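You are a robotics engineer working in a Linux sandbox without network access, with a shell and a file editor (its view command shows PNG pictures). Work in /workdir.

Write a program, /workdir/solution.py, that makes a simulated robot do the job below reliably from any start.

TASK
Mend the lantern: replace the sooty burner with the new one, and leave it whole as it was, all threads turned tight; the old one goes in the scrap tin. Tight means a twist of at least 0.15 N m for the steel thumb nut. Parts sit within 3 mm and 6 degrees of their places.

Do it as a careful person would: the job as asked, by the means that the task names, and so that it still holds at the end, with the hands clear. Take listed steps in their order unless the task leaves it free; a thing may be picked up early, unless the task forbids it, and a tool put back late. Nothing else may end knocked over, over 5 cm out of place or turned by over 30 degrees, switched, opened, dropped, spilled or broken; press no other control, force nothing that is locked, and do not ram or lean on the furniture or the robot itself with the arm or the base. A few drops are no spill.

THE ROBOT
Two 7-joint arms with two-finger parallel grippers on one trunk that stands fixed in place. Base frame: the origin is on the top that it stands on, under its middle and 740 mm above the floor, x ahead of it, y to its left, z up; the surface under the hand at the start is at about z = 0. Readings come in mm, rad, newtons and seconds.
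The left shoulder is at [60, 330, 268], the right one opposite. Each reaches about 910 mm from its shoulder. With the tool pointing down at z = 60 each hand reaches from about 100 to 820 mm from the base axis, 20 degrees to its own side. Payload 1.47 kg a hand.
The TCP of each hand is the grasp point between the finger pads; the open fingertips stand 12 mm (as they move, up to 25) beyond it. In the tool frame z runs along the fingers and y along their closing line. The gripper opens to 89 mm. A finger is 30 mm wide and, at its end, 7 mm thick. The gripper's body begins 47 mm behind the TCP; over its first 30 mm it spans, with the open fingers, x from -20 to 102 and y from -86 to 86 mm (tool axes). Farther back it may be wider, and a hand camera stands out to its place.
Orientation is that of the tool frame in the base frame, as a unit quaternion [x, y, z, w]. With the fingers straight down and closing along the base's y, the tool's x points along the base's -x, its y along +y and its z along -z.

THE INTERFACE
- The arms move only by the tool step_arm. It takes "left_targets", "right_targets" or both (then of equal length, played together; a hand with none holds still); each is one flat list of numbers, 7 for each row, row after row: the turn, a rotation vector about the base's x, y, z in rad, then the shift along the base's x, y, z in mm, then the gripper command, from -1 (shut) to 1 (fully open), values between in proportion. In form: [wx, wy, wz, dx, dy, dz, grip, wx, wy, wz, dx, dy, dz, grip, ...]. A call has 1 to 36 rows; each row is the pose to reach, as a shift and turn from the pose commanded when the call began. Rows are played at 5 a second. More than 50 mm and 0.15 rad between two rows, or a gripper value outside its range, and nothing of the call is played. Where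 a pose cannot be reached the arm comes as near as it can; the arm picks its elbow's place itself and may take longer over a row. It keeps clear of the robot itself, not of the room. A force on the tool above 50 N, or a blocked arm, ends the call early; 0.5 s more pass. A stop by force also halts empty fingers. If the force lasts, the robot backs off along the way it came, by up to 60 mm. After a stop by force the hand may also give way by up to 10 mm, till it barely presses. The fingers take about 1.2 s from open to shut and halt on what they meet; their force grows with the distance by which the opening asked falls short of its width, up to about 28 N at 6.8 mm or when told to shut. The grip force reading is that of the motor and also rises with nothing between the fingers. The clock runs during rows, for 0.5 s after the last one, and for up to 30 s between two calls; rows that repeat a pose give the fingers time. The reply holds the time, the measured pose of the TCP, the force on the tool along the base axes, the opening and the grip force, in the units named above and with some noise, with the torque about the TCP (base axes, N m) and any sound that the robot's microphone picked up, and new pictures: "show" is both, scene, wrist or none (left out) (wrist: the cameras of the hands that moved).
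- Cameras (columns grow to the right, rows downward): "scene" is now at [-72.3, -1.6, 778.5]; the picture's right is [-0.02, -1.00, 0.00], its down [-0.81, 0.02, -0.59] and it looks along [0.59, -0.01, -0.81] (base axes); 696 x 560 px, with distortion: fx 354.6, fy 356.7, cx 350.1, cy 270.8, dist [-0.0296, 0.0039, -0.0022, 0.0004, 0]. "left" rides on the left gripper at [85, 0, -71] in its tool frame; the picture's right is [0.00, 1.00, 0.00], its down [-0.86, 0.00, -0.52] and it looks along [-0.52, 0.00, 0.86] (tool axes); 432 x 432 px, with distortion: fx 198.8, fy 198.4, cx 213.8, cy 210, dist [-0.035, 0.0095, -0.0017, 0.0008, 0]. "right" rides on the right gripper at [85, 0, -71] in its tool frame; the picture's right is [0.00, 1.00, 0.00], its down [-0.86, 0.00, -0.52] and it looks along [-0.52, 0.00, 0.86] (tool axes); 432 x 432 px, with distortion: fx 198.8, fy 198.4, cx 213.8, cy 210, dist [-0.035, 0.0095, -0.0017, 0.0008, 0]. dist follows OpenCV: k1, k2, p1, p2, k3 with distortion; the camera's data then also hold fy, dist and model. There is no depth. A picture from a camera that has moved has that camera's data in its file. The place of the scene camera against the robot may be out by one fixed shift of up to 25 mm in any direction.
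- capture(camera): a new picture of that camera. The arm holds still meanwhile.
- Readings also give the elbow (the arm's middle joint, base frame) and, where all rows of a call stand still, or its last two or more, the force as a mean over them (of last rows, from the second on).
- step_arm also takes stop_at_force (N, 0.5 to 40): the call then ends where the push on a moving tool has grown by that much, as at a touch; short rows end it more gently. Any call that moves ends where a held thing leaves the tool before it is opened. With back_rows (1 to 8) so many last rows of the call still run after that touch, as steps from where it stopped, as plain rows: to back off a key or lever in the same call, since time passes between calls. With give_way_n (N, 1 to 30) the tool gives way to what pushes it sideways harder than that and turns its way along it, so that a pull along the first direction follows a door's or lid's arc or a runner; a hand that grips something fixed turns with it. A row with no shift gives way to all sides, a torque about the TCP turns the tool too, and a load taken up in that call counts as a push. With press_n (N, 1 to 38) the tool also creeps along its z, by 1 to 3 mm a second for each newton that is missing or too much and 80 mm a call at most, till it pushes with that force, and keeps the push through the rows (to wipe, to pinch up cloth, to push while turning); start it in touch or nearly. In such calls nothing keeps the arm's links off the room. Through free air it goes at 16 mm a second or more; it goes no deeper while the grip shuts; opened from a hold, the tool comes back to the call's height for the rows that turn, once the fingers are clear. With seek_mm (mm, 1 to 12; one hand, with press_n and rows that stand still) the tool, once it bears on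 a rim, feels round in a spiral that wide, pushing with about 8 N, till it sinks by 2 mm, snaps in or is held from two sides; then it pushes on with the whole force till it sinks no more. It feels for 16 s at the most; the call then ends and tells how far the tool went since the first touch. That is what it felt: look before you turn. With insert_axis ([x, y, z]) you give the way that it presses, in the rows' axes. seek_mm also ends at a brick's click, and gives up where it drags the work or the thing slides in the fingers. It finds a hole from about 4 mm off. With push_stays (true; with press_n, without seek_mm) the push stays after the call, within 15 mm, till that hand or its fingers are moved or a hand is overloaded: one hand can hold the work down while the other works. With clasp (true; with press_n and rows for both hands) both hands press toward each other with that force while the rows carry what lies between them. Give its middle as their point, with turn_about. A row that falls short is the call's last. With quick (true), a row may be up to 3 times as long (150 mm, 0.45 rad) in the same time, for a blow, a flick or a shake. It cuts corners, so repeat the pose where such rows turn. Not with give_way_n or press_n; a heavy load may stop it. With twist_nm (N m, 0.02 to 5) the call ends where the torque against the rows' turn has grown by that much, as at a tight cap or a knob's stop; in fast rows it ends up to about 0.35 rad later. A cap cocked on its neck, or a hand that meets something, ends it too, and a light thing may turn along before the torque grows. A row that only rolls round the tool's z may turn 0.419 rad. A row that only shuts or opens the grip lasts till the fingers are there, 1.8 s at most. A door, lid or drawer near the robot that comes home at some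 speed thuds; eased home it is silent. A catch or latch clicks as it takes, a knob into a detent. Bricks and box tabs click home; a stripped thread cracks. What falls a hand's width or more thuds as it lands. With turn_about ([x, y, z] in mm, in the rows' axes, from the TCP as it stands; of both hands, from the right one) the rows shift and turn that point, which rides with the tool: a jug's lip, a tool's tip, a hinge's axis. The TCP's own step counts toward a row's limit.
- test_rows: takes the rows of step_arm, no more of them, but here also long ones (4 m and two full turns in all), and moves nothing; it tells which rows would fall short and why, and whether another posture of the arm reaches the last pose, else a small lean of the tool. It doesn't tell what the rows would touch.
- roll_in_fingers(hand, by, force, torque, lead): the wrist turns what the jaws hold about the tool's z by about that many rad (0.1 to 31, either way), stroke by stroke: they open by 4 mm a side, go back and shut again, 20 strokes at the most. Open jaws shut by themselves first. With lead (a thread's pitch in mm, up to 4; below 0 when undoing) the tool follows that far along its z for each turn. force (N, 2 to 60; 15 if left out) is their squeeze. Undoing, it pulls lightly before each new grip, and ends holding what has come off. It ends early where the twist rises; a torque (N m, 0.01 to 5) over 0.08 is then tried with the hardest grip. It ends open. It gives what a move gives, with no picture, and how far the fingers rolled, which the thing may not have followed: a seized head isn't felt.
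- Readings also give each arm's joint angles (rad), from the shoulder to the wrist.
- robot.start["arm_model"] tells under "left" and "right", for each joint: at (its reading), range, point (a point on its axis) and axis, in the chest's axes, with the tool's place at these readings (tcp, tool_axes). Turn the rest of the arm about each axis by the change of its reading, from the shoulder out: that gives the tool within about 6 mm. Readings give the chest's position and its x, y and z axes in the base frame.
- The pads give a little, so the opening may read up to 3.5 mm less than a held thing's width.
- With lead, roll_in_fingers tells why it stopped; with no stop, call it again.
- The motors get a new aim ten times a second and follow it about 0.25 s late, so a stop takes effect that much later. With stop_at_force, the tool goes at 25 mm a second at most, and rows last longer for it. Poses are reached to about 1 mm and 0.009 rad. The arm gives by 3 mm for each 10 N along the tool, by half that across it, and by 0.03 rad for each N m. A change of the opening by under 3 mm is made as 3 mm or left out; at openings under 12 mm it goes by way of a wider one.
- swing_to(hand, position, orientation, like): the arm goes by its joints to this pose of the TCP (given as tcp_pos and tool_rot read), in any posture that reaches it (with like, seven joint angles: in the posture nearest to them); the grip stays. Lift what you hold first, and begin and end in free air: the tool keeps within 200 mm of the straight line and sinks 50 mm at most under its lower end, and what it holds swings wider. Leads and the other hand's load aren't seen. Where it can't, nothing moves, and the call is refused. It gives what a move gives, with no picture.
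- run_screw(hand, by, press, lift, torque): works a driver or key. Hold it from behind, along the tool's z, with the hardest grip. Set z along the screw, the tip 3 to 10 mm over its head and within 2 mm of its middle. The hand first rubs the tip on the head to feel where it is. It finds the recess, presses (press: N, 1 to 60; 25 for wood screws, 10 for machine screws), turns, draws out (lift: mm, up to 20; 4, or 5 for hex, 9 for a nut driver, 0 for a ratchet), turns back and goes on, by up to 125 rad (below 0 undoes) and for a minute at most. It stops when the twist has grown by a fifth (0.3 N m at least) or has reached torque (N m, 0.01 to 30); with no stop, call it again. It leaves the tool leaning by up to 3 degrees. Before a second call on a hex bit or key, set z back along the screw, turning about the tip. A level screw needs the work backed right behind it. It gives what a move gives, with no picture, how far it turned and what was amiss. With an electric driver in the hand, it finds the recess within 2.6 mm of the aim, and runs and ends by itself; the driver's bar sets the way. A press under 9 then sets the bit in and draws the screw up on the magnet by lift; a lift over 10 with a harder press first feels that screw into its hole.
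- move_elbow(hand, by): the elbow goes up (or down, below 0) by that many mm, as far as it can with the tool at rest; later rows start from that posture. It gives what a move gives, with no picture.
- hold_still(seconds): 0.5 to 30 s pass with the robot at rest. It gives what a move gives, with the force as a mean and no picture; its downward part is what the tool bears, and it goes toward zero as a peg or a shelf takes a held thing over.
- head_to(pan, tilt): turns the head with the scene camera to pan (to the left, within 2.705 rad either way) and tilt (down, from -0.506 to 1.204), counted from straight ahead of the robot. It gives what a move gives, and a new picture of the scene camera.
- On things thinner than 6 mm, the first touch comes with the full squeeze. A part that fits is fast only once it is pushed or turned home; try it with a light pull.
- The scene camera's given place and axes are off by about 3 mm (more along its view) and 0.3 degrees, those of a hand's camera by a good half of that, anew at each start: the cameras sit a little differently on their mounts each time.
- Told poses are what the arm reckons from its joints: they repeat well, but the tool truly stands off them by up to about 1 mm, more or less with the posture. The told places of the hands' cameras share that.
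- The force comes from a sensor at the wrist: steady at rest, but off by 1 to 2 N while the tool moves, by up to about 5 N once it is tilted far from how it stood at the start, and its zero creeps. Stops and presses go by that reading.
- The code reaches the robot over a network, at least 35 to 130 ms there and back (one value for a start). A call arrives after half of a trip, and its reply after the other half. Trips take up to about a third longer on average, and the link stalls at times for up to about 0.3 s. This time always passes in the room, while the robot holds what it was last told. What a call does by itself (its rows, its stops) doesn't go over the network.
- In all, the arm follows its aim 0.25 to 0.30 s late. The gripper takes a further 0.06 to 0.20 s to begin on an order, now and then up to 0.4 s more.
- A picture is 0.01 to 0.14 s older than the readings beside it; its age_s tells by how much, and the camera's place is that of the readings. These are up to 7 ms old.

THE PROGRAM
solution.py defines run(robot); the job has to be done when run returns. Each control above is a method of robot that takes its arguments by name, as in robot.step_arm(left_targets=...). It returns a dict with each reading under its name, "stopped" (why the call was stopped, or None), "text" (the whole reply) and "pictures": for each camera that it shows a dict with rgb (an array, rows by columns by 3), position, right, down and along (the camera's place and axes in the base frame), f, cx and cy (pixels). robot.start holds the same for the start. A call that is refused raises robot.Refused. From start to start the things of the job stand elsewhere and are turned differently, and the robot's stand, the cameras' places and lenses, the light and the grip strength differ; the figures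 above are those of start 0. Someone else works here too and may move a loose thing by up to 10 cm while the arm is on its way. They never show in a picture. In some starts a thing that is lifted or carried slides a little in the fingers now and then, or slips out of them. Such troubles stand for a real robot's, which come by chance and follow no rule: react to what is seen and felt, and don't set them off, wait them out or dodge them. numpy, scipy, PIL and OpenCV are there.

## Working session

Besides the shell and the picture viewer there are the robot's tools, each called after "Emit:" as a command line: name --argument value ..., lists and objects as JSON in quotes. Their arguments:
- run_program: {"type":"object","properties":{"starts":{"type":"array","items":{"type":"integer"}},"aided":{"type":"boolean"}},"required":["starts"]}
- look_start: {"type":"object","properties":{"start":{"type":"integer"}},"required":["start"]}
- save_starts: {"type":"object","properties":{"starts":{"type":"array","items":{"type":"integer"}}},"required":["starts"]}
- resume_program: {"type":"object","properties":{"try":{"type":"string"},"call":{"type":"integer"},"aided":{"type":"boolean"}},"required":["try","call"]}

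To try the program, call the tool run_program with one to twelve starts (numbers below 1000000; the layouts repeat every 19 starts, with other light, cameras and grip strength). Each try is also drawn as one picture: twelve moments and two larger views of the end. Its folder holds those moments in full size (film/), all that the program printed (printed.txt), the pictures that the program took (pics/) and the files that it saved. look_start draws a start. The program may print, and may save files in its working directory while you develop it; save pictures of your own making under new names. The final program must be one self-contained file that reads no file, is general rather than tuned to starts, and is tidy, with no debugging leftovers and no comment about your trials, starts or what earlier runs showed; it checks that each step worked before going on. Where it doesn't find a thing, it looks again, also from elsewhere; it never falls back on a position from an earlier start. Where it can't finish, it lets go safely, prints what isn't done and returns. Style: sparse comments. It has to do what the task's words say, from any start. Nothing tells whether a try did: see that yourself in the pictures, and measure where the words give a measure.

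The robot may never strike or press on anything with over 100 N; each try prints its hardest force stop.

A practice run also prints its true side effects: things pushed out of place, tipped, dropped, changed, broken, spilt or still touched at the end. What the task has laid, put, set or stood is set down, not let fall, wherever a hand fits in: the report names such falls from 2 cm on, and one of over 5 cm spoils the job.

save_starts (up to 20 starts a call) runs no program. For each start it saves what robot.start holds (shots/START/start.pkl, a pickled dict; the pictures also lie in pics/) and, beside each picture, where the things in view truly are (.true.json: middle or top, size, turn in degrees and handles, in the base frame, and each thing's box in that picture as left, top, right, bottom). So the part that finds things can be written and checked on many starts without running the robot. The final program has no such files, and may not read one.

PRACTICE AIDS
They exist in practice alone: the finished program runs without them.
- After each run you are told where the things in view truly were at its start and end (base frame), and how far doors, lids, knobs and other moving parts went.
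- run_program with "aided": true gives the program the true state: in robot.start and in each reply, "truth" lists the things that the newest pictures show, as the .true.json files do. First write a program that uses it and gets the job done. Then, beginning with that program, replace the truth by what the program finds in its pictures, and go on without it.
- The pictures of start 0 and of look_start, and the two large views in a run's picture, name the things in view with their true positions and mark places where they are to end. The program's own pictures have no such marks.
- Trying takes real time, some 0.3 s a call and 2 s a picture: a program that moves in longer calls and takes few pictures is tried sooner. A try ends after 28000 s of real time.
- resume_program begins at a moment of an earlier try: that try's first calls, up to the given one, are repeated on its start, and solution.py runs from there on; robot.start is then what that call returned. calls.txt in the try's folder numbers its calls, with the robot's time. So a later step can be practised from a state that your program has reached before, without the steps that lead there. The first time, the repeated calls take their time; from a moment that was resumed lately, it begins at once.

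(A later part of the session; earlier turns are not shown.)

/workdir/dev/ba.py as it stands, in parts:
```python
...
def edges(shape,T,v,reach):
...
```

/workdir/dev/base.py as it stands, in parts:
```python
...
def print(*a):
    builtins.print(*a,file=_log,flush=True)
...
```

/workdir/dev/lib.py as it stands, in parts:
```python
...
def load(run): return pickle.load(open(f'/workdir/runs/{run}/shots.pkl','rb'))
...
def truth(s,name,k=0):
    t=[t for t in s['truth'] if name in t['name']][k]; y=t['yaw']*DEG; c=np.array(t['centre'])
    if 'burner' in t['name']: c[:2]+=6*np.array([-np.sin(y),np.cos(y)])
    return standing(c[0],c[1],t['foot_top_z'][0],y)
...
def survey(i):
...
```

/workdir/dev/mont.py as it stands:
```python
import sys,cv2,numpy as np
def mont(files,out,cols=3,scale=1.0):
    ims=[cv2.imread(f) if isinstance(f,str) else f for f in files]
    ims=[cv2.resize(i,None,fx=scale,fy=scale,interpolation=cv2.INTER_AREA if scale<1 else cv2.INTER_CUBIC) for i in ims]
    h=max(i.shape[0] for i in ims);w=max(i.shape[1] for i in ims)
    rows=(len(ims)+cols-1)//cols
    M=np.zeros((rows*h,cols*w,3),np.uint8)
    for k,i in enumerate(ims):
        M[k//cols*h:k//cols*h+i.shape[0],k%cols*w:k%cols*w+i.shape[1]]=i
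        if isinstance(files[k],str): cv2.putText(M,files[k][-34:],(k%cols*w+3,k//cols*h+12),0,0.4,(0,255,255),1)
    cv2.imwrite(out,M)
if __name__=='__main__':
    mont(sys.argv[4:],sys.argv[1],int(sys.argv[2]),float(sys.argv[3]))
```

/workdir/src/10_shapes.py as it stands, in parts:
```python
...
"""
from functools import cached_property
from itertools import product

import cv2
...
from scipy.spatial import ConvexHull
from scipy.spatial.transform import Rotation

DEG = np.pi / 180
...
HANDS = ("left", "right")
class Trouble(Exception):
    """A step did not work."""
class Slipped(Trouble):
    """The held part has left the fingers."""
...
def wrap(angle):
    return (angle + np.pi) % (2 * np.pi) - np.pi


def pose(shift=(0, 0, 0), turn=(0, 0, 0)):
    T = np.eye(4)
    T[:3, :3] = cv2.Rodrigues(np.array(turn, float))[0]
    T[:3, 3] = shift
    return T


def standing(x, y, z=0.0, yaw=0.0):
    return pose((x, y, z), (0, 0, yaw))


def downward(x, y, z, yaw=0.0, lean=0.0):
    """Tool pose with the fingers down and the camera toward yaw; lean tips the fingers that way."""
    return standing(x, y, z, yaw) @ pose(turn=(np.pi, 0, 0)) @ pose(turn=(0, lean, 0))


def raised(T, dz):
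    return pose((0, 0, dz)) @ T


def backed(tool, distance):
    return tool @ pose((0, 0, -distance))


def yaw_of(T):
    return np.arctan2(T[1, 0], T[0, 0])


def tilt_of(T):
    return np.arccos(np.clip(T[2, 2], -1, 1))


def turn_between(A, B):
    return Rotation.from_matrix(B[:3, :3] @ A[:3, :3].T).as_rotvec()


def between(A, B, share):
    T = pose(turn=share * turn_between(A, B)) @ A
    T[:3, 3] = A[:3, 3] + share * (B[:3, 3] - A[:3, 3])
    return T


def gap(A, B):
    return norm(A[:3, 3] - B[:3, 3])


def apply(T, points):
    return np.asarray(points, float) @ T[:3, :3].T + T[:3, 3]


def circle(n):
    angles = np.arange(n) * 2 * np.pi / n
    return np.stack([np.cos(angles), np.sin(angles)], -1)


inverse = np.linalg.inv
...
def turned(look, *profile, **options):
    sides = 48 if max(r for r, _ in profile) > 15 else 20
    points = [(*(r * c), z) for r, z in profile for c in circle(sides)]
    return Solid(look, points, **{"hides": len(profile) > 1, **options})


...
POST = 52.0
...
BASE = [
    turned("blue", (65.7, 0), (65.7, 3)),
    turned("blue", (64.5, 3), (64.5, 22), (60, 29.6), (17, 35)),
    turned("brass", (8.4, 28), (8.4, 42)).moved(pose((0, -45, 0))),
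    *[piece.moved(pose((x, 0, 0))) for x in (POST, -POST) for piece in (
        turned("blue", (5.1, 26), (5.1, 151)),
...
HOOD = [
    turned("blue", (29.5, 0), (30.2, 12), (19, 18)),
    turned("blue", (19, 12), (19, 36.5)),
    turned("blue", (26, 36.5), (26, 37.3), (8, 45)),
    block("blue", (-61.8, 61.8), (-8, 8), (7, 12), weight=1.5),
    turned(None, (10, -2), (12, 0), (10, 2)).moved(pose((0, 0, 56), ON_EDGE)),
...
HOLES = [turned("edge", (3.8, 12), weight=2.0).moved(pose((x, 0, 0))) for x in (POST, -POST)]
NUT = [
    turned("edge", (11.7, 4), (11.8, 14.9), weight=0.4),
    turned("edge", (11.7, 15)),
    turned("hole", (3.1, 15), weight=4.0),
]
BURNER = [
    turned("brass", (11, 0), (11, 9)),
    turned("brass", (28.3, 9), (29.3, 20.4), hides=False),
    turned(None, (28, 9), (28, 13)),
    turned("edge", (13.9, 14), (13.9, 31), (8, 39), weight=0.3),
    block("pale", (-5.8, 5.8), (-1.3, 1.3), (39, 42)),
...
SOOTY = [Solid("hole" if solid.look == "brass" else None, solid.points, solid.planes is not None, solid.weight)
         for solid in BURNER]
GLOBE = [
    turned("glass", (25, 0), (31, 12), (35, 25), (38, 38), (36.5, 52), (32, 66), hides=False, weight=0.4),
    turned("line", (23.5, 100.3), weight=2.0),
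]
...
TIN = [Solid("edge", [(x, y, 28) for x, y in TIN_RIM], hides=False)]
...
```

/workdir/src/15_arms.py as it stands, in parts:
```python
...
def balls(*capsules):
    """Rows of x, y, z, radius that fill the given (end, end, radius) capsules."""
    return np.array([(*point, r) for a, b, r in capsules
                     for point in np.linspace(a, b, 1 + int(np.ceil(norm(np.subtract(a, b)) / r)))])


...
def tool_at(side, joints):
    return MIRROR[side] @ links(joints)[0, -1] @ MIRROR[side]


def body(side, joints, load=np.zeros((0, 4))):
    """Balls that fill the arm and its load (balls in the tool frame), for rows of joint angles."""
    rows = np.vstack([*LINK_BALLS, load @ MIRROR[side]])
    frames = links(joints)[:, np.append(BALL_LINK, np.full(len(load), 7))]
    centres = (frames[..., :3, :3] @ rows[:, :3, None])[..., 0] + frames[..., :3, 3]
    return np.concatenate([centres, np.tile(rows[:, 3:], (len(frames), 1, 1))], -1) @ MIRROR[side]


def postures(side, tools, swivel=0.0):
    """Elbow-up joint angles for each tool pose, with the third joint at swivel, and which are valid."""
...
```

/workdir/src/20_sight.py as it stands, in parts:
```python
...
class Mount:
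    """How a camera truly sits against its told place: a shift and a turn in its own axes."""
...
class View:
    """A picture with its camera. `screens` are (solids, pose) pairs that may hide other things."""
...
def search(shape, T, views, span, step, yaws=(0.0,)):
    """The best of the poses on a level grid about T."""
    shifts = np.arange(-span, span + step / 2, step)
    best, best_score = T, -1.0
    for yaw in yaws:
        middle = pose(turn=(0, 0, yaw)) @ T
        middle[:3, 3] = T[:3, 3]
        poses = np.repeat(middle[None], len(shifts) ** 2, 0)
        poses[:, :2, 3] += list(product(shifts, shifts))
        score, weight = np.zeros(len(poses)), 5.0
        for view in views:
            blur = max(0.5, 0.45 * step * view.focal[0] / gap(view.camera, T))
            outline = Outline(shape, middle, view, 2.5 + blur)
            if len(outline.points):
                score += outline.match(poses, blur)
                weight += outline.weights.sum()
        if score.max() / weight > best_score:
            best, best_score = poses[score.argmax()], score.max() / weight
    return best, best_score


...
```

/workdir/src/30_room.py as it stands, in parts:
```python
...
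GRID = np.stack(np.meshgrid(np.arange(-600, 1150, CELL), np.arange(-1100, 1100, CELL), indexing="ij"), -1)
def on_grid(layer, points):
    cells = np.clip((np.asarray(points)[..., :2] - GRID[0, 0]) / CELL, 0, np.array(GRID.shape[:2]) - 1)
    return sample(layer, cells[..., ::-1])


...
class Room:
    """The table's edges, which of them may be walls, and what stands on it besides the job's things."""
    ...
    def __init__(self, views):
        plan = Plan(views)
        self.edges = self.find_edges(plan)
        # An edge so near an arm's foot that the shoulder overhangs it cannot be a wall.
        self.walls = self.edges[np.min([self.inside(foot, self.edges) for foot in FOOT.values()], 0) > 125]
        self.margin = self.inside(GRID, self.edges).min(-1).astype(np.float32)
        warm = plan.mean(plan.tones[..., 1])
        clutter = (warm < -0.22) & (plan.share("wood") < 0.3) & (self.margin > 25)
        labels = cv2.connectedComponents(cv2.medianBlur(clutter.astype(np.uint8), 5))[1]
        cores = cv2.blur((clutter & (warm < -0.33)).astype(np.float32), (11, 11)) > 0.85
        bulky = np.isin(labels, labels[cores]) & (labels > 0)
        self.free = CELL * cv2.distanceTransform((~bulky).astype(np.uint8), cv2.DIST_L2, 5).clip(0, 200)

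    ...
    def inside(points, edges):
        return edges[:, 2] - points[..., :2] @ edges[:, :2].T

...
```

```bash
cd /workdir && grep -v '^     T' runs/020_start17/log.txt | sed 's/rot \[[^]]*\]//' | cut -c1-230 | sed -n '4p;8,10p;16,19p;26,30p;40,47p'; tail -22 dev/e18.py; grep -n "crack" -A3 dev/e9.py | head -12; grep -h "left the tool" runs/014*/log.txt | cut -c1-400 | head -4; python - <<'EOF'
import pickle
d=pickle.load(open('/workdir/runs/023_start0/shots.pkl','rb')); r=d['head'][0]; print(list(r.keys())); print(r['text'][-500:])
EOF
```

```text
put 356.1 [0. 0. 0.] cmd [ 506.3 -211.5  106.6]  [-0.4, 0.1, -0.6] [-0.05, -0.05, 0.01] 50.2 stopped in row 8 (right hand): the force on the tool changed by as much as was asked; the commanded pose now l
-35 379.6 [0. 0. 0.] cmd [506.2 -82.2  81.1]  [0.1, 0.0, -0.2] [-0.01, 0.01, 0.02] 38.3 stopped in row 26 (right hand): the force on the tool changed by as much as was asked; the commanded pose now 
-25 390.0 [0. 0. 0.] cmd [505.4 -81.6  81.2]  [0.1, 0.0, -0.1] [0.01, -0.04, 0.02] 38.3 stopped in row 26 (right hand): the force on the tool changed by as much as was asked; the commanded pose now 
0 400.4 [0. 0. 0.] cmd [506.6 -82.2  85.1]  [-0.4, -0.4, 0.1] [0.03, 0.0, 0.04] 38.3 stopped in row 25 (right hand): the force on the tool changed by as much as was asked; the commanded pose now 
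(0, 3.5) 440.0 [0. 0. 0.] cmd [507.1 -77.8  95.3]  [-0.3, 0.2, -0.1] [-0.04, -0.05, 0.02] 27.7 stopped in row 5 (right hand): the force on the tool changed by as much as was asked; the commanded pose now l
(0, -3.5) 443.7 [0. 0. 0.] cmd [505.8 -84.7  94.3]  [-0.1, 0.9, -0.3] [0.02, -0.04, 0.02] 27.7 stopped in row 6 (right hand): the force on the tool changed by as much as was asked; the commanded pose now l
(3.5, 0) 447.2 [0. 0. 0.] cmd [509.7 -82.2  95.1]  [0.3, 0.0, -0.3] [0.01, -0.02, 0.02] 27.7 stopped in row 5 (right hand): the force on the tool changed by as much as was asked; the commanded pose now l
(-3.5, 0) 450.9 [0. 0. 0.] cmd [502.6 -81.8  94.9]  [1.1, -0.5, -0.7] [0.05, -0.06, 0.02] 27.7 stopped in row 6 (right hand): the force on the tool changed by as much as was asked; the commanded pose now l
(1.3, 0) 479.2 [0. 0. 0.] cmd [507.4 -81.8  93.7]  [-0.6, 0.1, -1.3] [-0.01, -0.09, 0.02] 27.7 stopped in row 6 (right hand): the force on the tool changed by as much as was asked; the commanded pose now l
(-1.3, 0) 484.1 [0. 0. 0.] cmd [505.  -81.8  85.4]  [0.0, -0.2, -0.2] [0.08, -0.07, 0.01] 27.7 stopped in row 12 (right hand): the force on the tool changed by as much as was asked; the commanded pose now 
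(0, 0) 489.6 [0. 0. 0.] cmd [505.7 -81.6  85.3]  [-0.5, -0.3, -0.4] [0.03, -0.06, 0.03] 27.7 stopped in row 13 (right hand): the force on the tool changed by as much as was asked; the commanded pose now 
    [('n base', [506.0, -82.0, 84.0], -180.0, 0), ('burner', [506.0, -75.0, 57.0], -179.0, 0)]
    [('n base', [506.0, -82.0, 84.0], -180.0, 0), (' globe', [508.0, -82.0, 139.0], -180.0, 0)]
(0, -1.3) 544.8 [0. 0. 0.] cmd [506.4 -82.6 156.4]  [-0.2, 0.2, -0.3] [-0.02, -0.12, 0.02] 50.2 stopped in row 13 (right hand): the force on the tool changed by as much as was asked; the commanded pose now 
(1.3, 0) 550.0 [0. 0. 0.] cmd [507.2 -81.7 156.4]  [-0.7, -0.3, -0.3] [0.01, -0.1, 0.02] 50.2 stopped in row 12 (right hand): the force on the tool changed by as much as was asked; the commanded pose now 
(-1.3, 0) 555.1 [0. 0. 0.] cmd [505.  -81.6 156.4]  [-0.4, -0.1, -0.6] [0.05, -0.14, 0.03] 50.2 stopped in row 11 (right hand): the force on the tool changed by as much as was asked; the commanded pose now 
(0, 0) 560.3 [0. 0. 0.] cmd [506.4 -81.8 156.3]  [-0.2, 0.0, -0.5] [-0.02, -0.06, 0.03] 50.2 stopped in row 12 (right hand): the force on the tool changed by as much as was asked; the commanded pose now 
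    [('n base', [506.0, -82.0, 84.0], -180.0, 0), (' globe', [507.0, -81.0, 100.0], -180.0, 0)]
    [('n base', [506.0, -82.0, 84.0], -180.0, 0), (' globe', [507.0, -82.0, 100.0], -180.0, 0)]
        if not ln.startswith(('left_','right_','chest','head pan','t:','stopped')) and 'joints allow' not in ln and 'so far' not in ln: print('   >>',ln)

def run(robot):
    b=Bot(robot); h='right'; b.g[h]=-1
    def T(tag):
        r=b.snap(h,tag); print('   ',[(t['centre'],t['yaw'],t['tilt']) for t in r['truth'] if 'base' in t['name'] or ('nut' in t['name'] and t['centre'][2]>50)])
    try:
        N=b.p[h]*[1,1,0]; z=b.p[h][2]
        D=lambda a: down(np.radians(a)); op=gcmd(28)
        rows(b,h,[(N+[0,0,z-0.5],D(a),-1) for a in (0,5,10,10,10)]); sb(b,h,'back'); T('a')
        rows(b,h,[(N+[0,0,z-0.7],D(a),-1) for a in (0,-22.5,-35,-35)],twist_nm=0.1); sb(b,h,'first'); T('b')
        for k in range(40):
            z=max(z-0.25,186)
            rows(b,h,[(b.p[h],b.R[h],op)]+[(N+[0,0,z],D(a),op) for a in (-22.5,0,22.5,45)]+[(N+[0,0,z],D(45),-1)])
            if k==0: T('c')
            rows(b,h,[(N+[0,0,z-0.5],D(a),-1) for a in (22.5,0,-22.5,-45,-45)],twist_nm=0.08); sb(b,h,k)
            if k%8==0: T('d')
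            if b.last['stopped']: break
        T('e')
        b.last=robot.hold_still(seconds=1); sb(b,h,'held')
    finally:
        b.dump()
9:    b.move(h,R=D(-5),w=0.05); brief(b,h,'crack')
10-    b.move(h,R=D(45),w=0.4)
11-    for k in range(10):
12-        st=[]
lower 79.0 w 0.0 tcp [391.3, 49.1, 149.9] rel (array([ 106.,   66., -150.]), -56.0, 140) stopped in row 2 (left hand): the held thing left the tool; the commanded pose is now the measured one
lift 43.4 w 0.0 tcp [493.3, 94.7, 116.9] rel (array([ -11.,   -5., -117.]), -151.0, 5) stopped in row 5 (left hand): the held thing left the tool; the commanded pose is now the measured one
['stopped', 'text', 't', 'left_tcp_pos', 'left_tool_rot', 'left_contact_force', 'left_torque', 'left_gripper_width', 'left_gripper_force', 'left_joint angles', 'left_elbow', 'right_tcp_pos', 'right_tool_rot', 'right_contact_force', 'right_torque', 'right_gripper_width', 'right_gripper_force', 'right_joint angles', 'right_elbow', 'chest position', 'chest axes', 'head pan, tilt', 'truth', 'pictures']
, -0.442, 1.911, -0.25, 1.78, -2.402]
left_elbow: [31.1, 454.9, 536.0]
right_tcp_pos: [371.8, -122.7, 379.6]
right_tool_rot: [0.0, 1.0, 0.0, 0.0]
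right_contact_force: [0.0, 0.2, 0.0]
right_torque: [-0.03, 0.0, 0.0]
right_gripper_width: 88.8
right_gripper_force: 0.0
right_joint angles: [0.394, -0.34, 0.152, 1.943, 0.051, 1.534, -2.604]
right_elbow: [11.9, -340.9, 562.0]
chest position: [0.0, 0.0, 268.1]
chest axes: [[1.0, 0.0, 0.0], [0.0, 1.0, 0.0], [0.0, 0.0, 1.0]]
head pan, tilt: [1.101, 0.948]
```

```bash
cd /workdir && python - <<'EOF'
p='src/10_shapes.py'; s=open(p).read()
s=s.replace("from functools import cached_property\nfrom itertools import product\n","from dataclasses import dataclass\nfrom functools import cached_property\nfrom itertools import islice, product\n").replace("from scipy.spatial.transform","from scipy.spatial.distance import cdist\nfrom scipy.spatial.transform")
s=s.replace('''def backed(''','''def spun(T, angle):
    """T turned about the upright through its own origin."""
    return pose(T[:3, 3], (0, 0, angle)) @ pose(-T[:3, 3]) @ T


def backed(''')
open(p,'w').write(s)
p='src/20_sight.py'; s=open(p).read()
s=s.replace('''        middle = pose(turn=(0, 0, yaw)) @ T
        middle[:3, 3] = T[:3, 3]
''','''        middle = spun(T, yaw)
''')
open(p,'w').write(s)
p='src/30_room.py'; s=open(p).read()
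s=s.replace('''        # An edge so near an arm's foot that the shoulder overhangs it cannot be a wall.
        self.walls = self.edges[np.min([self.inside(foot, self.edges) for foot in FOOT.values()], 0) > 125]
''','''        # An edge that a shoulder or the head overhangs cannot be a wall.
        overhangs = np.array([(*FOOT["left"], 125), (*FOOT["right"], 125), (-160, 0, 45)])
        self.walls = self.edges[(self.inside(overhangs, self.edges) > overhangs[:, 2:]).all(0)]
''')
open(p,'w').write(s)
EOF
cat > src/40_things.py <<'EOF'


# ---------------------------------------------------------------- the things of the job

@dataclass(eq=False)
class Thing:
    name: str
    shape: list
    bulk: np.ndarray            # balls that enclose it
    colour: str
    radius: float
    grips: tuple = ()           # tool poses in its own frame
    width: float = 0.0          # between the pads
    opening: float = 0.0        # of the fingers on their way to it
    seat: np.ndarray = None     # its pose on the lantern's base
    depth: float = 0.0          # how far it sinks into its seat
    play: float = 0.0           # how far off it may be and still go in
    yaws: tuple = (0, 90)       # angles in degrees from the line of the posts at which the hand fits there
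    round: bool = False
    seated: bool = False
    place: np.ndarray = None

    def balls_at(self, T):
        return np.c_[apply(T, self.bulk[:, :3]), self.bulk[:, 3]]


def from_above(height, degrees):
    return tuple(downward(0, 0, height, angle * DEG) for angle in degrees)


def lantern_base():
    bulk = balls(*[((*(38 * c), 16), (*(38 * c), 16), 30) for c in circle(8)],
                 *[((x, 0, 45), (x, 0, 160), 12) for x in (POST, -POST)])
    by_the_cap = [backed(downward(0, 0, 180, yaw * DEG, lean * DEG), 14)
                  for yaw in range(15, 360, 30) for lean in (0, 13, -13, 24, -24)]
    return Thing("lantern", BASE, bulk, "blue", 66, by_the_cap, 51.5, 61)


def nut(name, x):
    return Thing(name, NUT, balls(((0, 0, 8), (0, 0, 8), 14)), "grey", 12, from_above(30, range(0, 360, 45)),
                 22.5, 32, standing(x, 0, 156), depth=5.2, play=0.8, round=True, seated=True)


def hood():
    bulk = balls(((0, 0, 18), (0, 0, 26), 33), ((0, 0, 56), (0, 0, 56), 13), ((-54, 0, 10), (54, 0, 10), 12))
    return Thing("hood", HOOD + HOLES, bulk, "blue", 32, from_above(72, (0, 180)),
                 4, 20, standing(0, 0, 144), depth=16.7, play=1.1, yaws=(0, 10), seated=True)


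def globe():
    bulk = balls(((0, 0, 28), (0, 0, 45), 39), ((0, 0, 82), (0, 0, 82), 31))
    return Thing("globe", GLOBE, bulk, "glass", 38, from_above(106, range(0, 360, 30)),
                 50.2, 64, standing(0, 0, 50), depth=6.7, play=1.8, yaws=(0, 40), round=True, seated=True)


def burner(name, shape, colour, seated):
    bulk = balls(((0, 0, 16), (0, 0, 16), 31), ((0, -36, 12), (0, -36, 12), 9))
    grips = from_above(49, (0, 35, 70, 110, 145, 180, 215, 250, 290, 325))
    return Thing(name, shape, bulk, colour, 29, grips, 27.7, 38, standing(0, 0, 36),
                 depth=9.7, play=1.1, yaws=(26, 44), seated=seated)


def scrap_tin():
    return Thing("scrap tin", TIN, balls(*[((-38, y, 10), (38, y, 10), 31) for y in (-28, 28)]), "grey", 52)
EOF
cat > src/50_hands.py <<'EOF'


# ---------------------------------------------------------------- driving an arm

CAMERA = pose((85.1, 0, -70.3), (-0.426, -0.426, 1.529))
WIDE, SHUT = 89.0, 0.0


class Arm:
    """`aim` is the pose last commanded; `load` is the thing held, and `grip` the tool's pose in its frame."""

    def __init__(self, robot, side):
        self.robot, self.side, self.reply = robot, side, robot.start
        self.mount, self.bias = Mount(1.5, 0.003), np.zeros(3)
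        self.load = self.grip = self.retreat = None
        self.opening, self.rest = WIDE, self.joints
        view = View(robot.start["pictures"][side], self.mount)
        self.bias = (view.told @ inverse(CAMERA) - self.tool)[:3, 3]
        self.aim = self.tool

    def reading(self, name):
        return np.array(self.reply[f"{self.side}_{name}"], float)

    @property
    def joints(self):
        return self.reading("joint angles")

    @property
    def width(self):
        return float(self.reading("gripper_width"))

    @property
    def tool(self):
        return pose(self.reading("tcp_pos") + self.bias, Rotation.from_quat(self.reading("tool_rot")).as_rotvec())

    @property
    def load_balls(self):
        return self.load.balls_at(inverse(self.grip)) if self.load else np.zeros((0, 4))

    def note(self, reply, aim):
        self.reply = reply
        self.aim = self.tool if reply["stopped"] else aim
        if self.load:
            self.load.place = self.tool @ inverse(self.grip)
            if self.width < 1.5 or "left the tool" in (reply["stopped"] or ""):
                thing, self.load = self.load, None
                raise Slipped(thing)

    def play(self, steps, **stop):
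        """Go through (pose, opening) rows. Returns False where one of the asked stops ended them."""
        for first in range(0, len(steps), 36):
            rows = [float(value) for T, opening in steps[first:first + 36]
                    for value in (*turn_between(self.aim, T), *(T - self.aim)[:3, 3], 2 * opening / WIDE - 1)]
            goal, self.opening = steps[first:first + 36][-1]
            self.note(self.robot.step_arm(**{f"{self.side}_targets": rows}, **stop), goal)
            if self.reply["stopped"] and not stop:
                raise Trouble(self.reply["stopped"])
            if self.reply["stopped"]:
                return False
            if gap(self.tool, goal) > 6:
                self.aim = self.tool
                raise Trouble(f"the {self.side} arm fell short")
        return True

    def glide(self, goal, step=20.0, turn=0.12, rest=0, **stop):
        count = int(np.ceil(max(gap(self.aim, goal) / step, norm(turn_between(self.aim, goal)) / turn, 1)))
        line = [between(self.aim, goal, min(k + 1, count) / count) for k in range(count + rest)]
        return self.play([(T, self.opening) for T in line], **stop)

    def set_opening(self, opening):
        if opening != self.opening:
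            self.play([(self.aim, opening)])

    def swing(self, joints):
        goal = tool_at(self.side, joints)
        self.note(self.robot.swing_to(hand=self.side, position=goal[:3, 3].tolist(), like=joints.tolist(),
                                      orientation=Rotation.from_matrix(goal[:3, :3]).as_quat().tolist()), goal)
        if self.reply["stopped"]:
            raise Trouble(self.reply["stopped"])

    def feel(self, seconds=0.6):
        """The upward force and the twist about the upright on the tool at rest."""
        self.note(self.robot.hold_still(seconds=seconds), self.aim)
        return self.reading("contact_force")[2], self.reading("torque")[2]
EOF
cat > src/60_planner.py <<'EOF'


# ---------------------------------------------------------------- planning

STROKE = 90 * DEG


@dataclass
class Way:
    """How a hand gets at a thing: it is empty at poses[0], holds it at poses[1], and is clear with it at poses[-1]."""
    side: str
    poses: np.ndarray
    joints: np.ndarray
    cost: float


class Planner:
    def __init__(self, arms, things):
        self.arms, self.things, self.lantern = arms, things, things[0]
        self.room = None

    def assembly(self):
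        return [thing for thing in self.things if thing.seated or thing is self.lantern]

    def clearance(self, side, joints, load=np.zeros((0, 4)), ignore=(), other=None):
        """For rows of joint angles, the room to spare beyond the safety margins."""
        own = body(side, joints, load)
        link = np.append(BALL_LINK, np.full(len(load), 8))
        moving = own[:, link > 1]
        centres, radii = moving[..., :3], moving[..., 3]

        def from_balls(rows, margin):
            apart = cdist(centres.reshape(-1, 3), rows[:, :3]) - rows[:, 3]
            return apart.min(1, initial=1e3).reshape(radii.shape) - margin

        things = [thing.balls_at(thing.place) for thing in self.things
                  if thing.place is not None and thing not in ignore]
        other = body(OTHER[side], self.arms[OTHER[side]].rest if other is None else other)[0]
        over = np.maximum(centres[..., 2] - Room.CLUTTER_HEIGHT, 0)
        spare = np.min([from_balls(np.vstack([TRUNK, other]), 14),
                        from_balls(np.vstack([np.zeros((0, 4)), *things]), 5),
                        Room.inside(centres, self.room.walls).min(-1, initial=1e3) - 48,
                        np.hypot(on_grid(self.room.free, centres), over) - 12,
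                        np.where(link[link > 1] < 7, centres[..., 2] - 15, 1e3)], 0) - radii
        hand, root = own[:, link > 4, None], own[:, None, link < 3]
        folded = norm(hand[..., :3] - root[..., :3]) - hand[..., 3] - root[..., 3] - 12
        return np.minimum(spare.min(1), folded.min((1, 2)))

    def follow(self, side, paths, ignore=(), loads=None):
        """The best Way along each path of tool poses, or None; `loads` must be clear at the paths' ends."""
        paths = np.array(paths)
        best = [None] * len(paths)
        for swivel in (0.0, 0.45, -0.45) if len(paths) else ():
            joints, valid = postures(side, paths, swivel)
            joints = joints.reshape(len(paths), -1, 7)
            usable = np.flatnonzero(valid.reshape(len(paths), -1).all(1) & (np.ptp(joints, axis=1).max(1) < 2.6))
            if not len(usable):
                continue
            spares = self.clearance(side, joints[usable].reshape(-1, 7), ignore=ignore).reshape(len(usable), -1)
            for k, spare in zip(usable, spares.min(1)):
                slack = np.minimum(joints[k] - LOWEST, HIGHEST - joints[k]).min()
                cost = max(40 - spare, 0) + 60 * max(0.35 - slack, 0) + 30 * abs(swivel) + 2 * abs(joints[k, 0, 6])
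                if spare < 0 or best[k] and best[k].cost < cost:
                    continue
                if loads is None or self.clearance(side, joints[k, -1], *loads[k])[0] > 0:
                    best[k] = Way(side, paths[k], joints[k], cost)
        return best

    def ways(self, side, thing, place, seated, grips):
        """For each grip that has one, the best Way to take the thing from that place or put it there."""
        base, paths, owners = self.lantern.place, [], []
        for k, grip in enumerate(grips):
            tool = place @ grip
            height, angle = tool[2, 3] - base[2, 3], wrap(2 * (yaw_of(tool) - yaw_of(base))) / 2
            if not seated:
                lift = 68 - thing.balls_at(place)[:, 2].min() + thing.bulk[:, 2].min()
                options = [[backed(tool, 48), tool, raised(tool, lift / 2), raised(tool, lift)]]
            elif thing.shape is NUT:
                high = raised(tool, 256 - height)
                options = [[spun(high, -STROKE / 2), tool, spun(tool, -STROKE), high]]
                options *= int(abs(angle - STROKE / 2) < 0.1)
            elif not thing.yaws[0] * DEG <= abs(angle) + 1e-6 <= thing.yaws[1] * DEG:
                options = []
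            elif thing.shape is GLOBE:
                lifted = raised(tool, 46)
                options = [[raised(tool, 56), tool, lifted, out]
                           for out in (pose(95 * base[:3, 1]) @ lifted, pose(-95 * base[:3, 1]) @ lifted,
                                       raised(tool, 140))]
            else:
                high = raised(tool, grip[2, 3] + 196 - height)
                options = [[high, tool, between(tool, high, 0.5), high]]
            paths += options
            owners += [k] * len(options)
        ignore = [thing, *self.assembly()] if seated else [thing]
        ignore += [other for other in self.things if other.shape is TIN and gap(other.place, place) < 50]
        loads = [(thing.balls_at(inverse(grips[k])), [thing]) for k in owners]
        found = {}
        for k, way in zip(owners, self.follow(side, paths, ignore, loads)):
            if way:
                way.cost += 0.4 * (way.poses[-1] - way.poses[1])[2, 3]
                found[k] = way if k not in found or way.cost < found[k].cost else found[k]
        return found

    def effort(self, way, end=0):
        arm = self.arms[way.side]
        resting = abs(arm.joints - arm.rest).max() < 0.1
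        return 3 * abs(way.joints[end] - arm.joints).max() + 15 * resting

    def transfer(self, thing, start, seated, goals, into_seat):
        """The best (pick, put, goal) for moving a thing from start to one of the goals, earlier ones preferred."""
        picks = {side: self.ways(side, thing, start, seated, thing.grips) for side in HANDS}
        plans = []
        for rank, goal in enumerate(goals):
            if plans and rank > plans[0][0] + 5:
                break
            for side, options in picks.items():
                takes = list(options.values())
                puts = self.ways(side, thing, goal, into_seat, [thing.grips[k] for k in options])
                for k, put in puts.items():
                    swing = abs(put.joints[-1] - takes[k].joints[-1]).max()
                    plans.append((rank, takes[k].cost + put.cost + self.effort(takes[k]) + 4 * swing + 3 * rank,
                                  (takes[k], put, goal)))
        return min(plans, key=lambda plan: plan[1])[2] if plans else None

    def spots(self, thing, near, sides=HANDS):
        """Free points on the table for a thing, the handiest first."""
        points = GRID[::7, ::7].reshape(-1, 2)
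        size = (norm(thing.bulk[:, :2]) + thing.bulk[:, 3]).max()
        edge = on_grid(self.room.margin, points) - size
        spare = np.minimum(on_grid(self.room.free, points), norm(points) - 110)
        for foot in FOOT.values():
            spare = np.minimum(spare, norm(points - foot) - 110)
        for other in self.things:
            if other is not thing and not other.seated:
                bulk = other.balls_at(other.place)
                spare = np.minimum(spare, (cdist(points, bulk[:, :2]) - bulk[:, 3]).min(1))
        strain = np.array([np.maximum(abs(norm(points - FOOT[side]) - 460) - 160, 0) for side in sides]).min(0)
        cost = (norm(points - near[:2]) + 4 * np.maximum(85 + size - spare, 0) + 2 * np.maximum(170 - edge, 0)
                + 3 * strain)
        free = (spare > size + 25) & (edge > 50) & (strain < 90)
        return points[free][np.argsort(cost[free])]

    def route(self, side, goal):
        """Postures to pass on the way to the goal."""
        arm = self.arms[side]
        start, others = arm.joints, (arm.load_balls, [arm.load], self.arms[OTHER[side]].joints)
        ends = np.array([start, goal])
        needed = min(self.clearance(side, ends, *others).min() - 2, 8)
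        floor = min(np.subtract(*body(side, ends, arm.load_balls)[:, sum(BALL_LINK < 7):, 2:].T).min() - 12, 45)

        def clear(a, b):
            line = np.linspace(a, b, 3 + int((abs(b - a) * (25, 25, 15, 20, 10, 10, 5)).max()))
            hand = body(side, line, arm.load_balls)[:, sum(BALL_LINK < 7):]
            return (hand[..., 2] - hand[..., 3]).min() > floor and self.clearance(side, line, *others).min() > needed

        if clear(start, goal):
            return [goal]
        tools = [tool_at(side, joints) for joints in (start, (start + goal) / 2, goal)]
        low, vias = max(tools[0][2, 3], tools[2][2, 3]), []
        for tool, joints in product(tools, ends):
            out = tool[:2, 3] - FOOT[side]
            lattice = [downward(*(FOOT[side] + out * reach / norm(out)), height, np.arctan2(out[1], out[0]))
                       for reach in (norm(out), 230, 400, 560) for height in (low, low + 50, low + 130, 400, 480)]
            options, valid = postures(side, lattice, joints[2])
            options[:, 6] = joints[6]
            vias += list(options[valid & (self.clearance(side, options, *others) > needed)])
        vias = np.reshape(vias, (-1, 7))
        firsts, lasts = ([k for k, via in enumerate(vias) if clear(end, via)] for end in ends)

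        def length(pair):
            steps = np.diff([start, *vias[list(pair)], goal], axis=0)
            return norm(steps * (1, 1.5, 0.5, 1.5, 0.3, 0.3, 0.3)).sum() + 0.15 * (pair[0] != pair[1])

        for a, b in sorted(product(firsts, lasts), key=length)[:400]:
            if a == b or clear(vias[a], vias[b]):
                return [*vias[list(dict.fromkeys((a, b)))], goal]
        raise Trouble(f"no free way for the {side} arm")

    def resting_posture(self, side):
        """A posture in which the arm is clear of the room and out of the other arm's way."""
        tools = [downward(*(FOOT[side] + reach * out), 390, np.arctan2(out[1], out[0]))
                 for reach in (240, 320) for out in circle(36)]
        joints, valid = postures(side, tools)
        busy = [thing.place[:2, 3] for thing in self.things if thing.place is not None] + [(300, 0)]
        own = body(side, joints)[:, BALL_LINK > 1]
        apart = np.min([norm(own[..., :2] - point) - own[..., 3] for point in busy], (0, 2))
        spare = self.clearance(side, joints, other=self.arms[OTHER[side]].joints)
        score = np.minimum(apart, 260) + 3 * np.minimum(spare, 25) - 1e3 * (spare < 0) - 25 * abs(joints[:, 0] + 0.5)
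        return joints[np.argmax(score - 1e4 * ~valid)]

    def viewpoints(self, point, height):
        """Ways to poses from which a hand's camera sees the point, the handiest first."""
        tools = [[downward(*(point[:2] - back * out), height, np.arctan2(out[1], out[0]))]
                 for back in (30, 100) for out in circle(12)]
        ways = [way for side in HANDS for way in self.follow(side, tools) if way]
        return sorted(ways, key=lambda way: way.cost + self.effort(way))

    def set_lantern(self, place):
        self.lantern.place = place
        for part in self.assembly()[1:]:
            part.place = place @ part.seat

    def awkwardness(self, place):
        """How hard it is for the better arm to get at all parts of a lantern that stands there."""
        here, costs = self.lantern.place, []
        self.set_lantern(place)
        for side in HANDS:
            worst = 0.0
            for part in self.assembly()[1:]:
                if worst < np.inf:
                    ways = self.ways(side, part, part.place, True, part.grips).values()
                    worst = max(worst, min([way.cost - 0.4 * (way.poses[-1] - way.poses[1])[2, 3] for way in ways],
                                           default=np.inf))
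            costs.append(worst)
        self.set_lantern(here)
        return min(costs)

    def haul(self, goal):
        """The best Way to carry the whole lantern in a straight line to the goal, or None."""
        start, whole = self.lantern.place, self.assembly()
        line = np.linspace(start[:2, 3], goal[:2, 3], 12)
        fixed = np.min([on_grid(self.room.free, line), norm(line) - 60, norm(line - (45, 0)) - 30,
                        norm(line - (-80, 0)) - 30, *[norm(line - foot) - 65 for foot in FOOT.values()]], 0)
        low = np.vstack([thing.balls_at(thing.place) for thing in self.things if thing not in whole])
        loose = (cdist(line, low[:, :2]) - low[:, 3]).min(1)
        if fixed.min() < min(fixed[[0, -1]].min() - 2, 85) or loose[-1] < 72:
            return None
        lift = 14 if loose.min() > min(loose[[0, -1]].min() - 2, 82) else 58
        paths = [[backed(start @ grip, 62), start @ grip,
                  *[raised(between(start, goal, share), lift) @ grip for share in (0, 0.5, 1)],
                  goal @ grip, backed(goal @ grip, 62)] for grip in self.lantern.grips]
        ways = [way for side in HANDS for way in self.follow(side, paths, whole) if way]
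        for way in ways:
            way.cost += lift + 0.6 * (np.pi - tilt_of(way.poses[1])) / DEG
        return min(ways, key=lambda way: way.cost + self.effort(way), default=None)

    def workplace(self):
        """Where the lantern is best worked on, if not where it stands."""
        here = self.lantern.place
        best, best_cost = None, self.awkwardness(here)
        if best_cost < 42:
            return None
        found = 0
        for point in self.spots(self.lantern, here[:3, 3])[:60]:
            goal = standing(*point, here[2, 3], yaw_of(here))
            cost = self.awkwardness(goal)
            way = cost < best_cost and self.haul(goal)
            if way:
                found += 1
                cost += 0.3 * way.cost + 0.03 * gap(here, goal)
                best, best_cost = (goal, cost) if cost < best_cost else (best, best_cost)
            if found > 7:
                break
        return best
EOF
cat > dev/p0.py <<'EOF'
from lib import *
class FA:
    load=None; load_balls=np.zeros((0,4))
def setup(i):
    V,Q,tr=survey(i)
    L=lantern_base(); n0,n1=nut('n0',52),nut('n1',-52); H,Gl=hood(),globe(); old=burner('old',SOOTY,'soot',True); new=burner('new',BURNER,'brass',False); tin=scrap_tin()
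    arms={h:FA() for h in HANDS}
    for h in HANDS: arms[h].joints=arms[h].rest=Q[h]
    P=Planner(arms,[L,n0,n1,H,Gl,old,new,tin]); s={'truth':list(tr.values())}
    P.set_lantern(truth(s,'base')); new.place=truth(s,'new'); tin.place=standing(*tr['lan scrap']['top'][:2],0,tr['lan scrap']['yaw']*DEG)
    for v in V: v.screens+=[([turned(None,(r,0),(r,h))],t.place) for t,r,h in ((L,85,220),(new,50,50),(tin,85,35))]
    P.room=Room(V); return P
def go(P,side,q,thing=None,grip=None):
    a=P.arms[side]; o=P.arms[OTHER[side]]; n=''
    if abs(o.joints-o.rest).max()>0.05: n+=f'p{len(P.route(OTHER[side],o.rest))}'; o.joints=o.rest
    a.load=thing; a.load_balls=thing.balls_at(inverse(grip)) if thing else np.zeros((0,4))
    try: r=P.route(side,q)
    except Trouble: r=[0]*9
    a.joints=q; a.load=None; a.load_balls=np.zeros((0,4)); return n+str(len(r))
def do(P,th,plan,seated):
    pick,put,goal=plan; a=go(P,pick.side,pick.joints[0]); P.arms[pick.side].joints=pick.joints[-1]; th.seated=False
    a+=go(P,put.side,put.joints[-1],th,inverse(goal)@put.poses[1]); P.arms[put.side].joints=put.joints[0]; th.place=goal; th.seated=seated
    print(f'{th.name[:3]}:{pick.side[0]}{a}',end=' ')
def sim(i):
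    t=time.time(); P=setup(i); L,n0,n1,H,Gl,old,new,tin=P.things
    print(i,len(P.room.walls),end=' ')
    for h in HANDS:
        q=P.resting_posture(h); print(f'{q[0]/DEG:.0f}/{P.clearance(h,q)[0]:.0f}/{len(P.route(h,q))}',end=' '); P.arms[h].rest=P.arms[h].joints=q
    print(f'awk {P.awkwardness(L.place):.0f}',end=' '); w=P.workplace()
    if w is not None: way=P.haul(w); print('->',w[:2,3],way.side[0],round(way.cost),round(P.awkwardness(w)),end=' '); P.set_lantern(w)
    def aside(th): return [standing(*p,0,yaw_of(th.place)+a) for p in P.spots(th,L.place[:3,3])[:30] for a in (0,np.pi/2)]
    for th in (n0,n1,H,Gl):
        plan=P.transfer(th,th.place,True,aside(th),False)
        if not plan: print('FAIL',th.name); return
        do(P,th,plan,False)
    for th,goals,seat in ((old,[tin.place@standing(0,0,4,a) for a in np.arange(8)*np.pi/4],False),(new,[L.place@new.seat],True),(Gl,[L.place@Gl.seat],True),(H,[L.place@H.seat],True),*[(n,[spun(L.place@n.seat,a) for a in np.arange(8)*np.pi/4],True) for n in (n1,n0)]):
        plan=P.transfer(th,th.place,th.seated,goals,seat)
        if not plan:
            for g in aside(th):
                a=P.transfer(th,th.place,th.seated,[g],False); plan=a and P.transfer(th,g,False,goals,seat)
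                if plan: do(P,th,a,False); break
        if not plan: print('FAIL',th.name); return
        do(P,th,plan,seat)
    print(f'{time.time()-t:.0f}s')
if __name__=='__main__':
    for i in map(int,sys.argv[1:] or range(19)): sim(i)
EOF
time python dev/p0.py
```

```text
0 2 -10/159/1 0/15/2 awk inf n0:l12 n1:l21 hoo:l22 glo:l21 old:l12 new:l12 glo:l11 hoo:l22 n1:l21 n0:l22 12s
1 3 -10/169/1 30/33/1 awk inf n0:r12 n1:r12 hoo:lp212 glo:rp121 old:lp112 FAIL new
2 2 -20/153/1 0/15/2 awk inf n0:r12 FAIL n1
3 4 70/64/1 20/35/1 awk inf n0:l11 FAIL n1
4 4 10/81/1 -30/42/1 awk inf n0:l11 n1:l22 hoo:l21 glo:rp211 old:r11 new:r12 glo:r11 hoo:r22 n1:lp192 n0:l21 9s
5 3 -10/91/1 -30/27/1 awk inf n0:l11 n1:rp212 hoo:lp212 glo:rp111 old:r12 new:r11 glo:r21 hoo:lp112 n1:rp122 n0:lp121 9s
6 3 20/76/1 -20/51/1 awk inf n0:l11 FAIL n1
7 2 -30/152/1 0/10/1 awk inf n0:r12 FAIL n1
8 3 -60/84/1 -30/29/1 awk inf FAIL n0
9 3 -60/83/1 -10/43/1 awk inf n0:l11 FAIL n1
10 3 -50/-4/2 10/53/1 awk inf n0:r12 n1:r21 hoo:r11 glo:r13 old:r12 new:r12 glo:r13 hoo:r11 n1:r11 n0:r22 8s
11 4 20/48/1 -130/50/3 awk inf n0:l12 n1:l22 hoo:l22 glo:rp191 old:r12 new:r99 glo:r11 Traceback (most recent call last):
  File "/workdir/dev/p0.py", line 46, in <module>
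    for i in map(int,sys.argv[1:] or range(19)): sim(i)
                                                 ~~~^^^
  File "/workdir/dev/p0.py", line 43, in sim
    do(P,th,plan,seat)
    ~~^^^^^^^^^^^^^^^^
  File "/workdir/dev/p0.py", line 21, in do
    pick,put,goal=plan; a=go(P,pick.side,pick.joints[0]); P.arms[pick.side].joints=pick.joints[-1]; th.seated=False
                          ~~^^^^^^^^^^^^^^^^^^^^^^^^^^^^
  File "/workdir/dev/p0.py", line 15, in go
    if abs(o.joints-o.rest).max()>0.05: n+=f'p{len(P.route(OTHER[side],o.rest))}'; o.joints=o.rest
                                                   ~~~~~~~^^^^^^^^^^^^^^^^^^^^
  File "ALL", line 954, in route
lib.Trouble: no free way for the right arm

real	1m27.605s
user	1m27.132s
sys	0m0.559s
```

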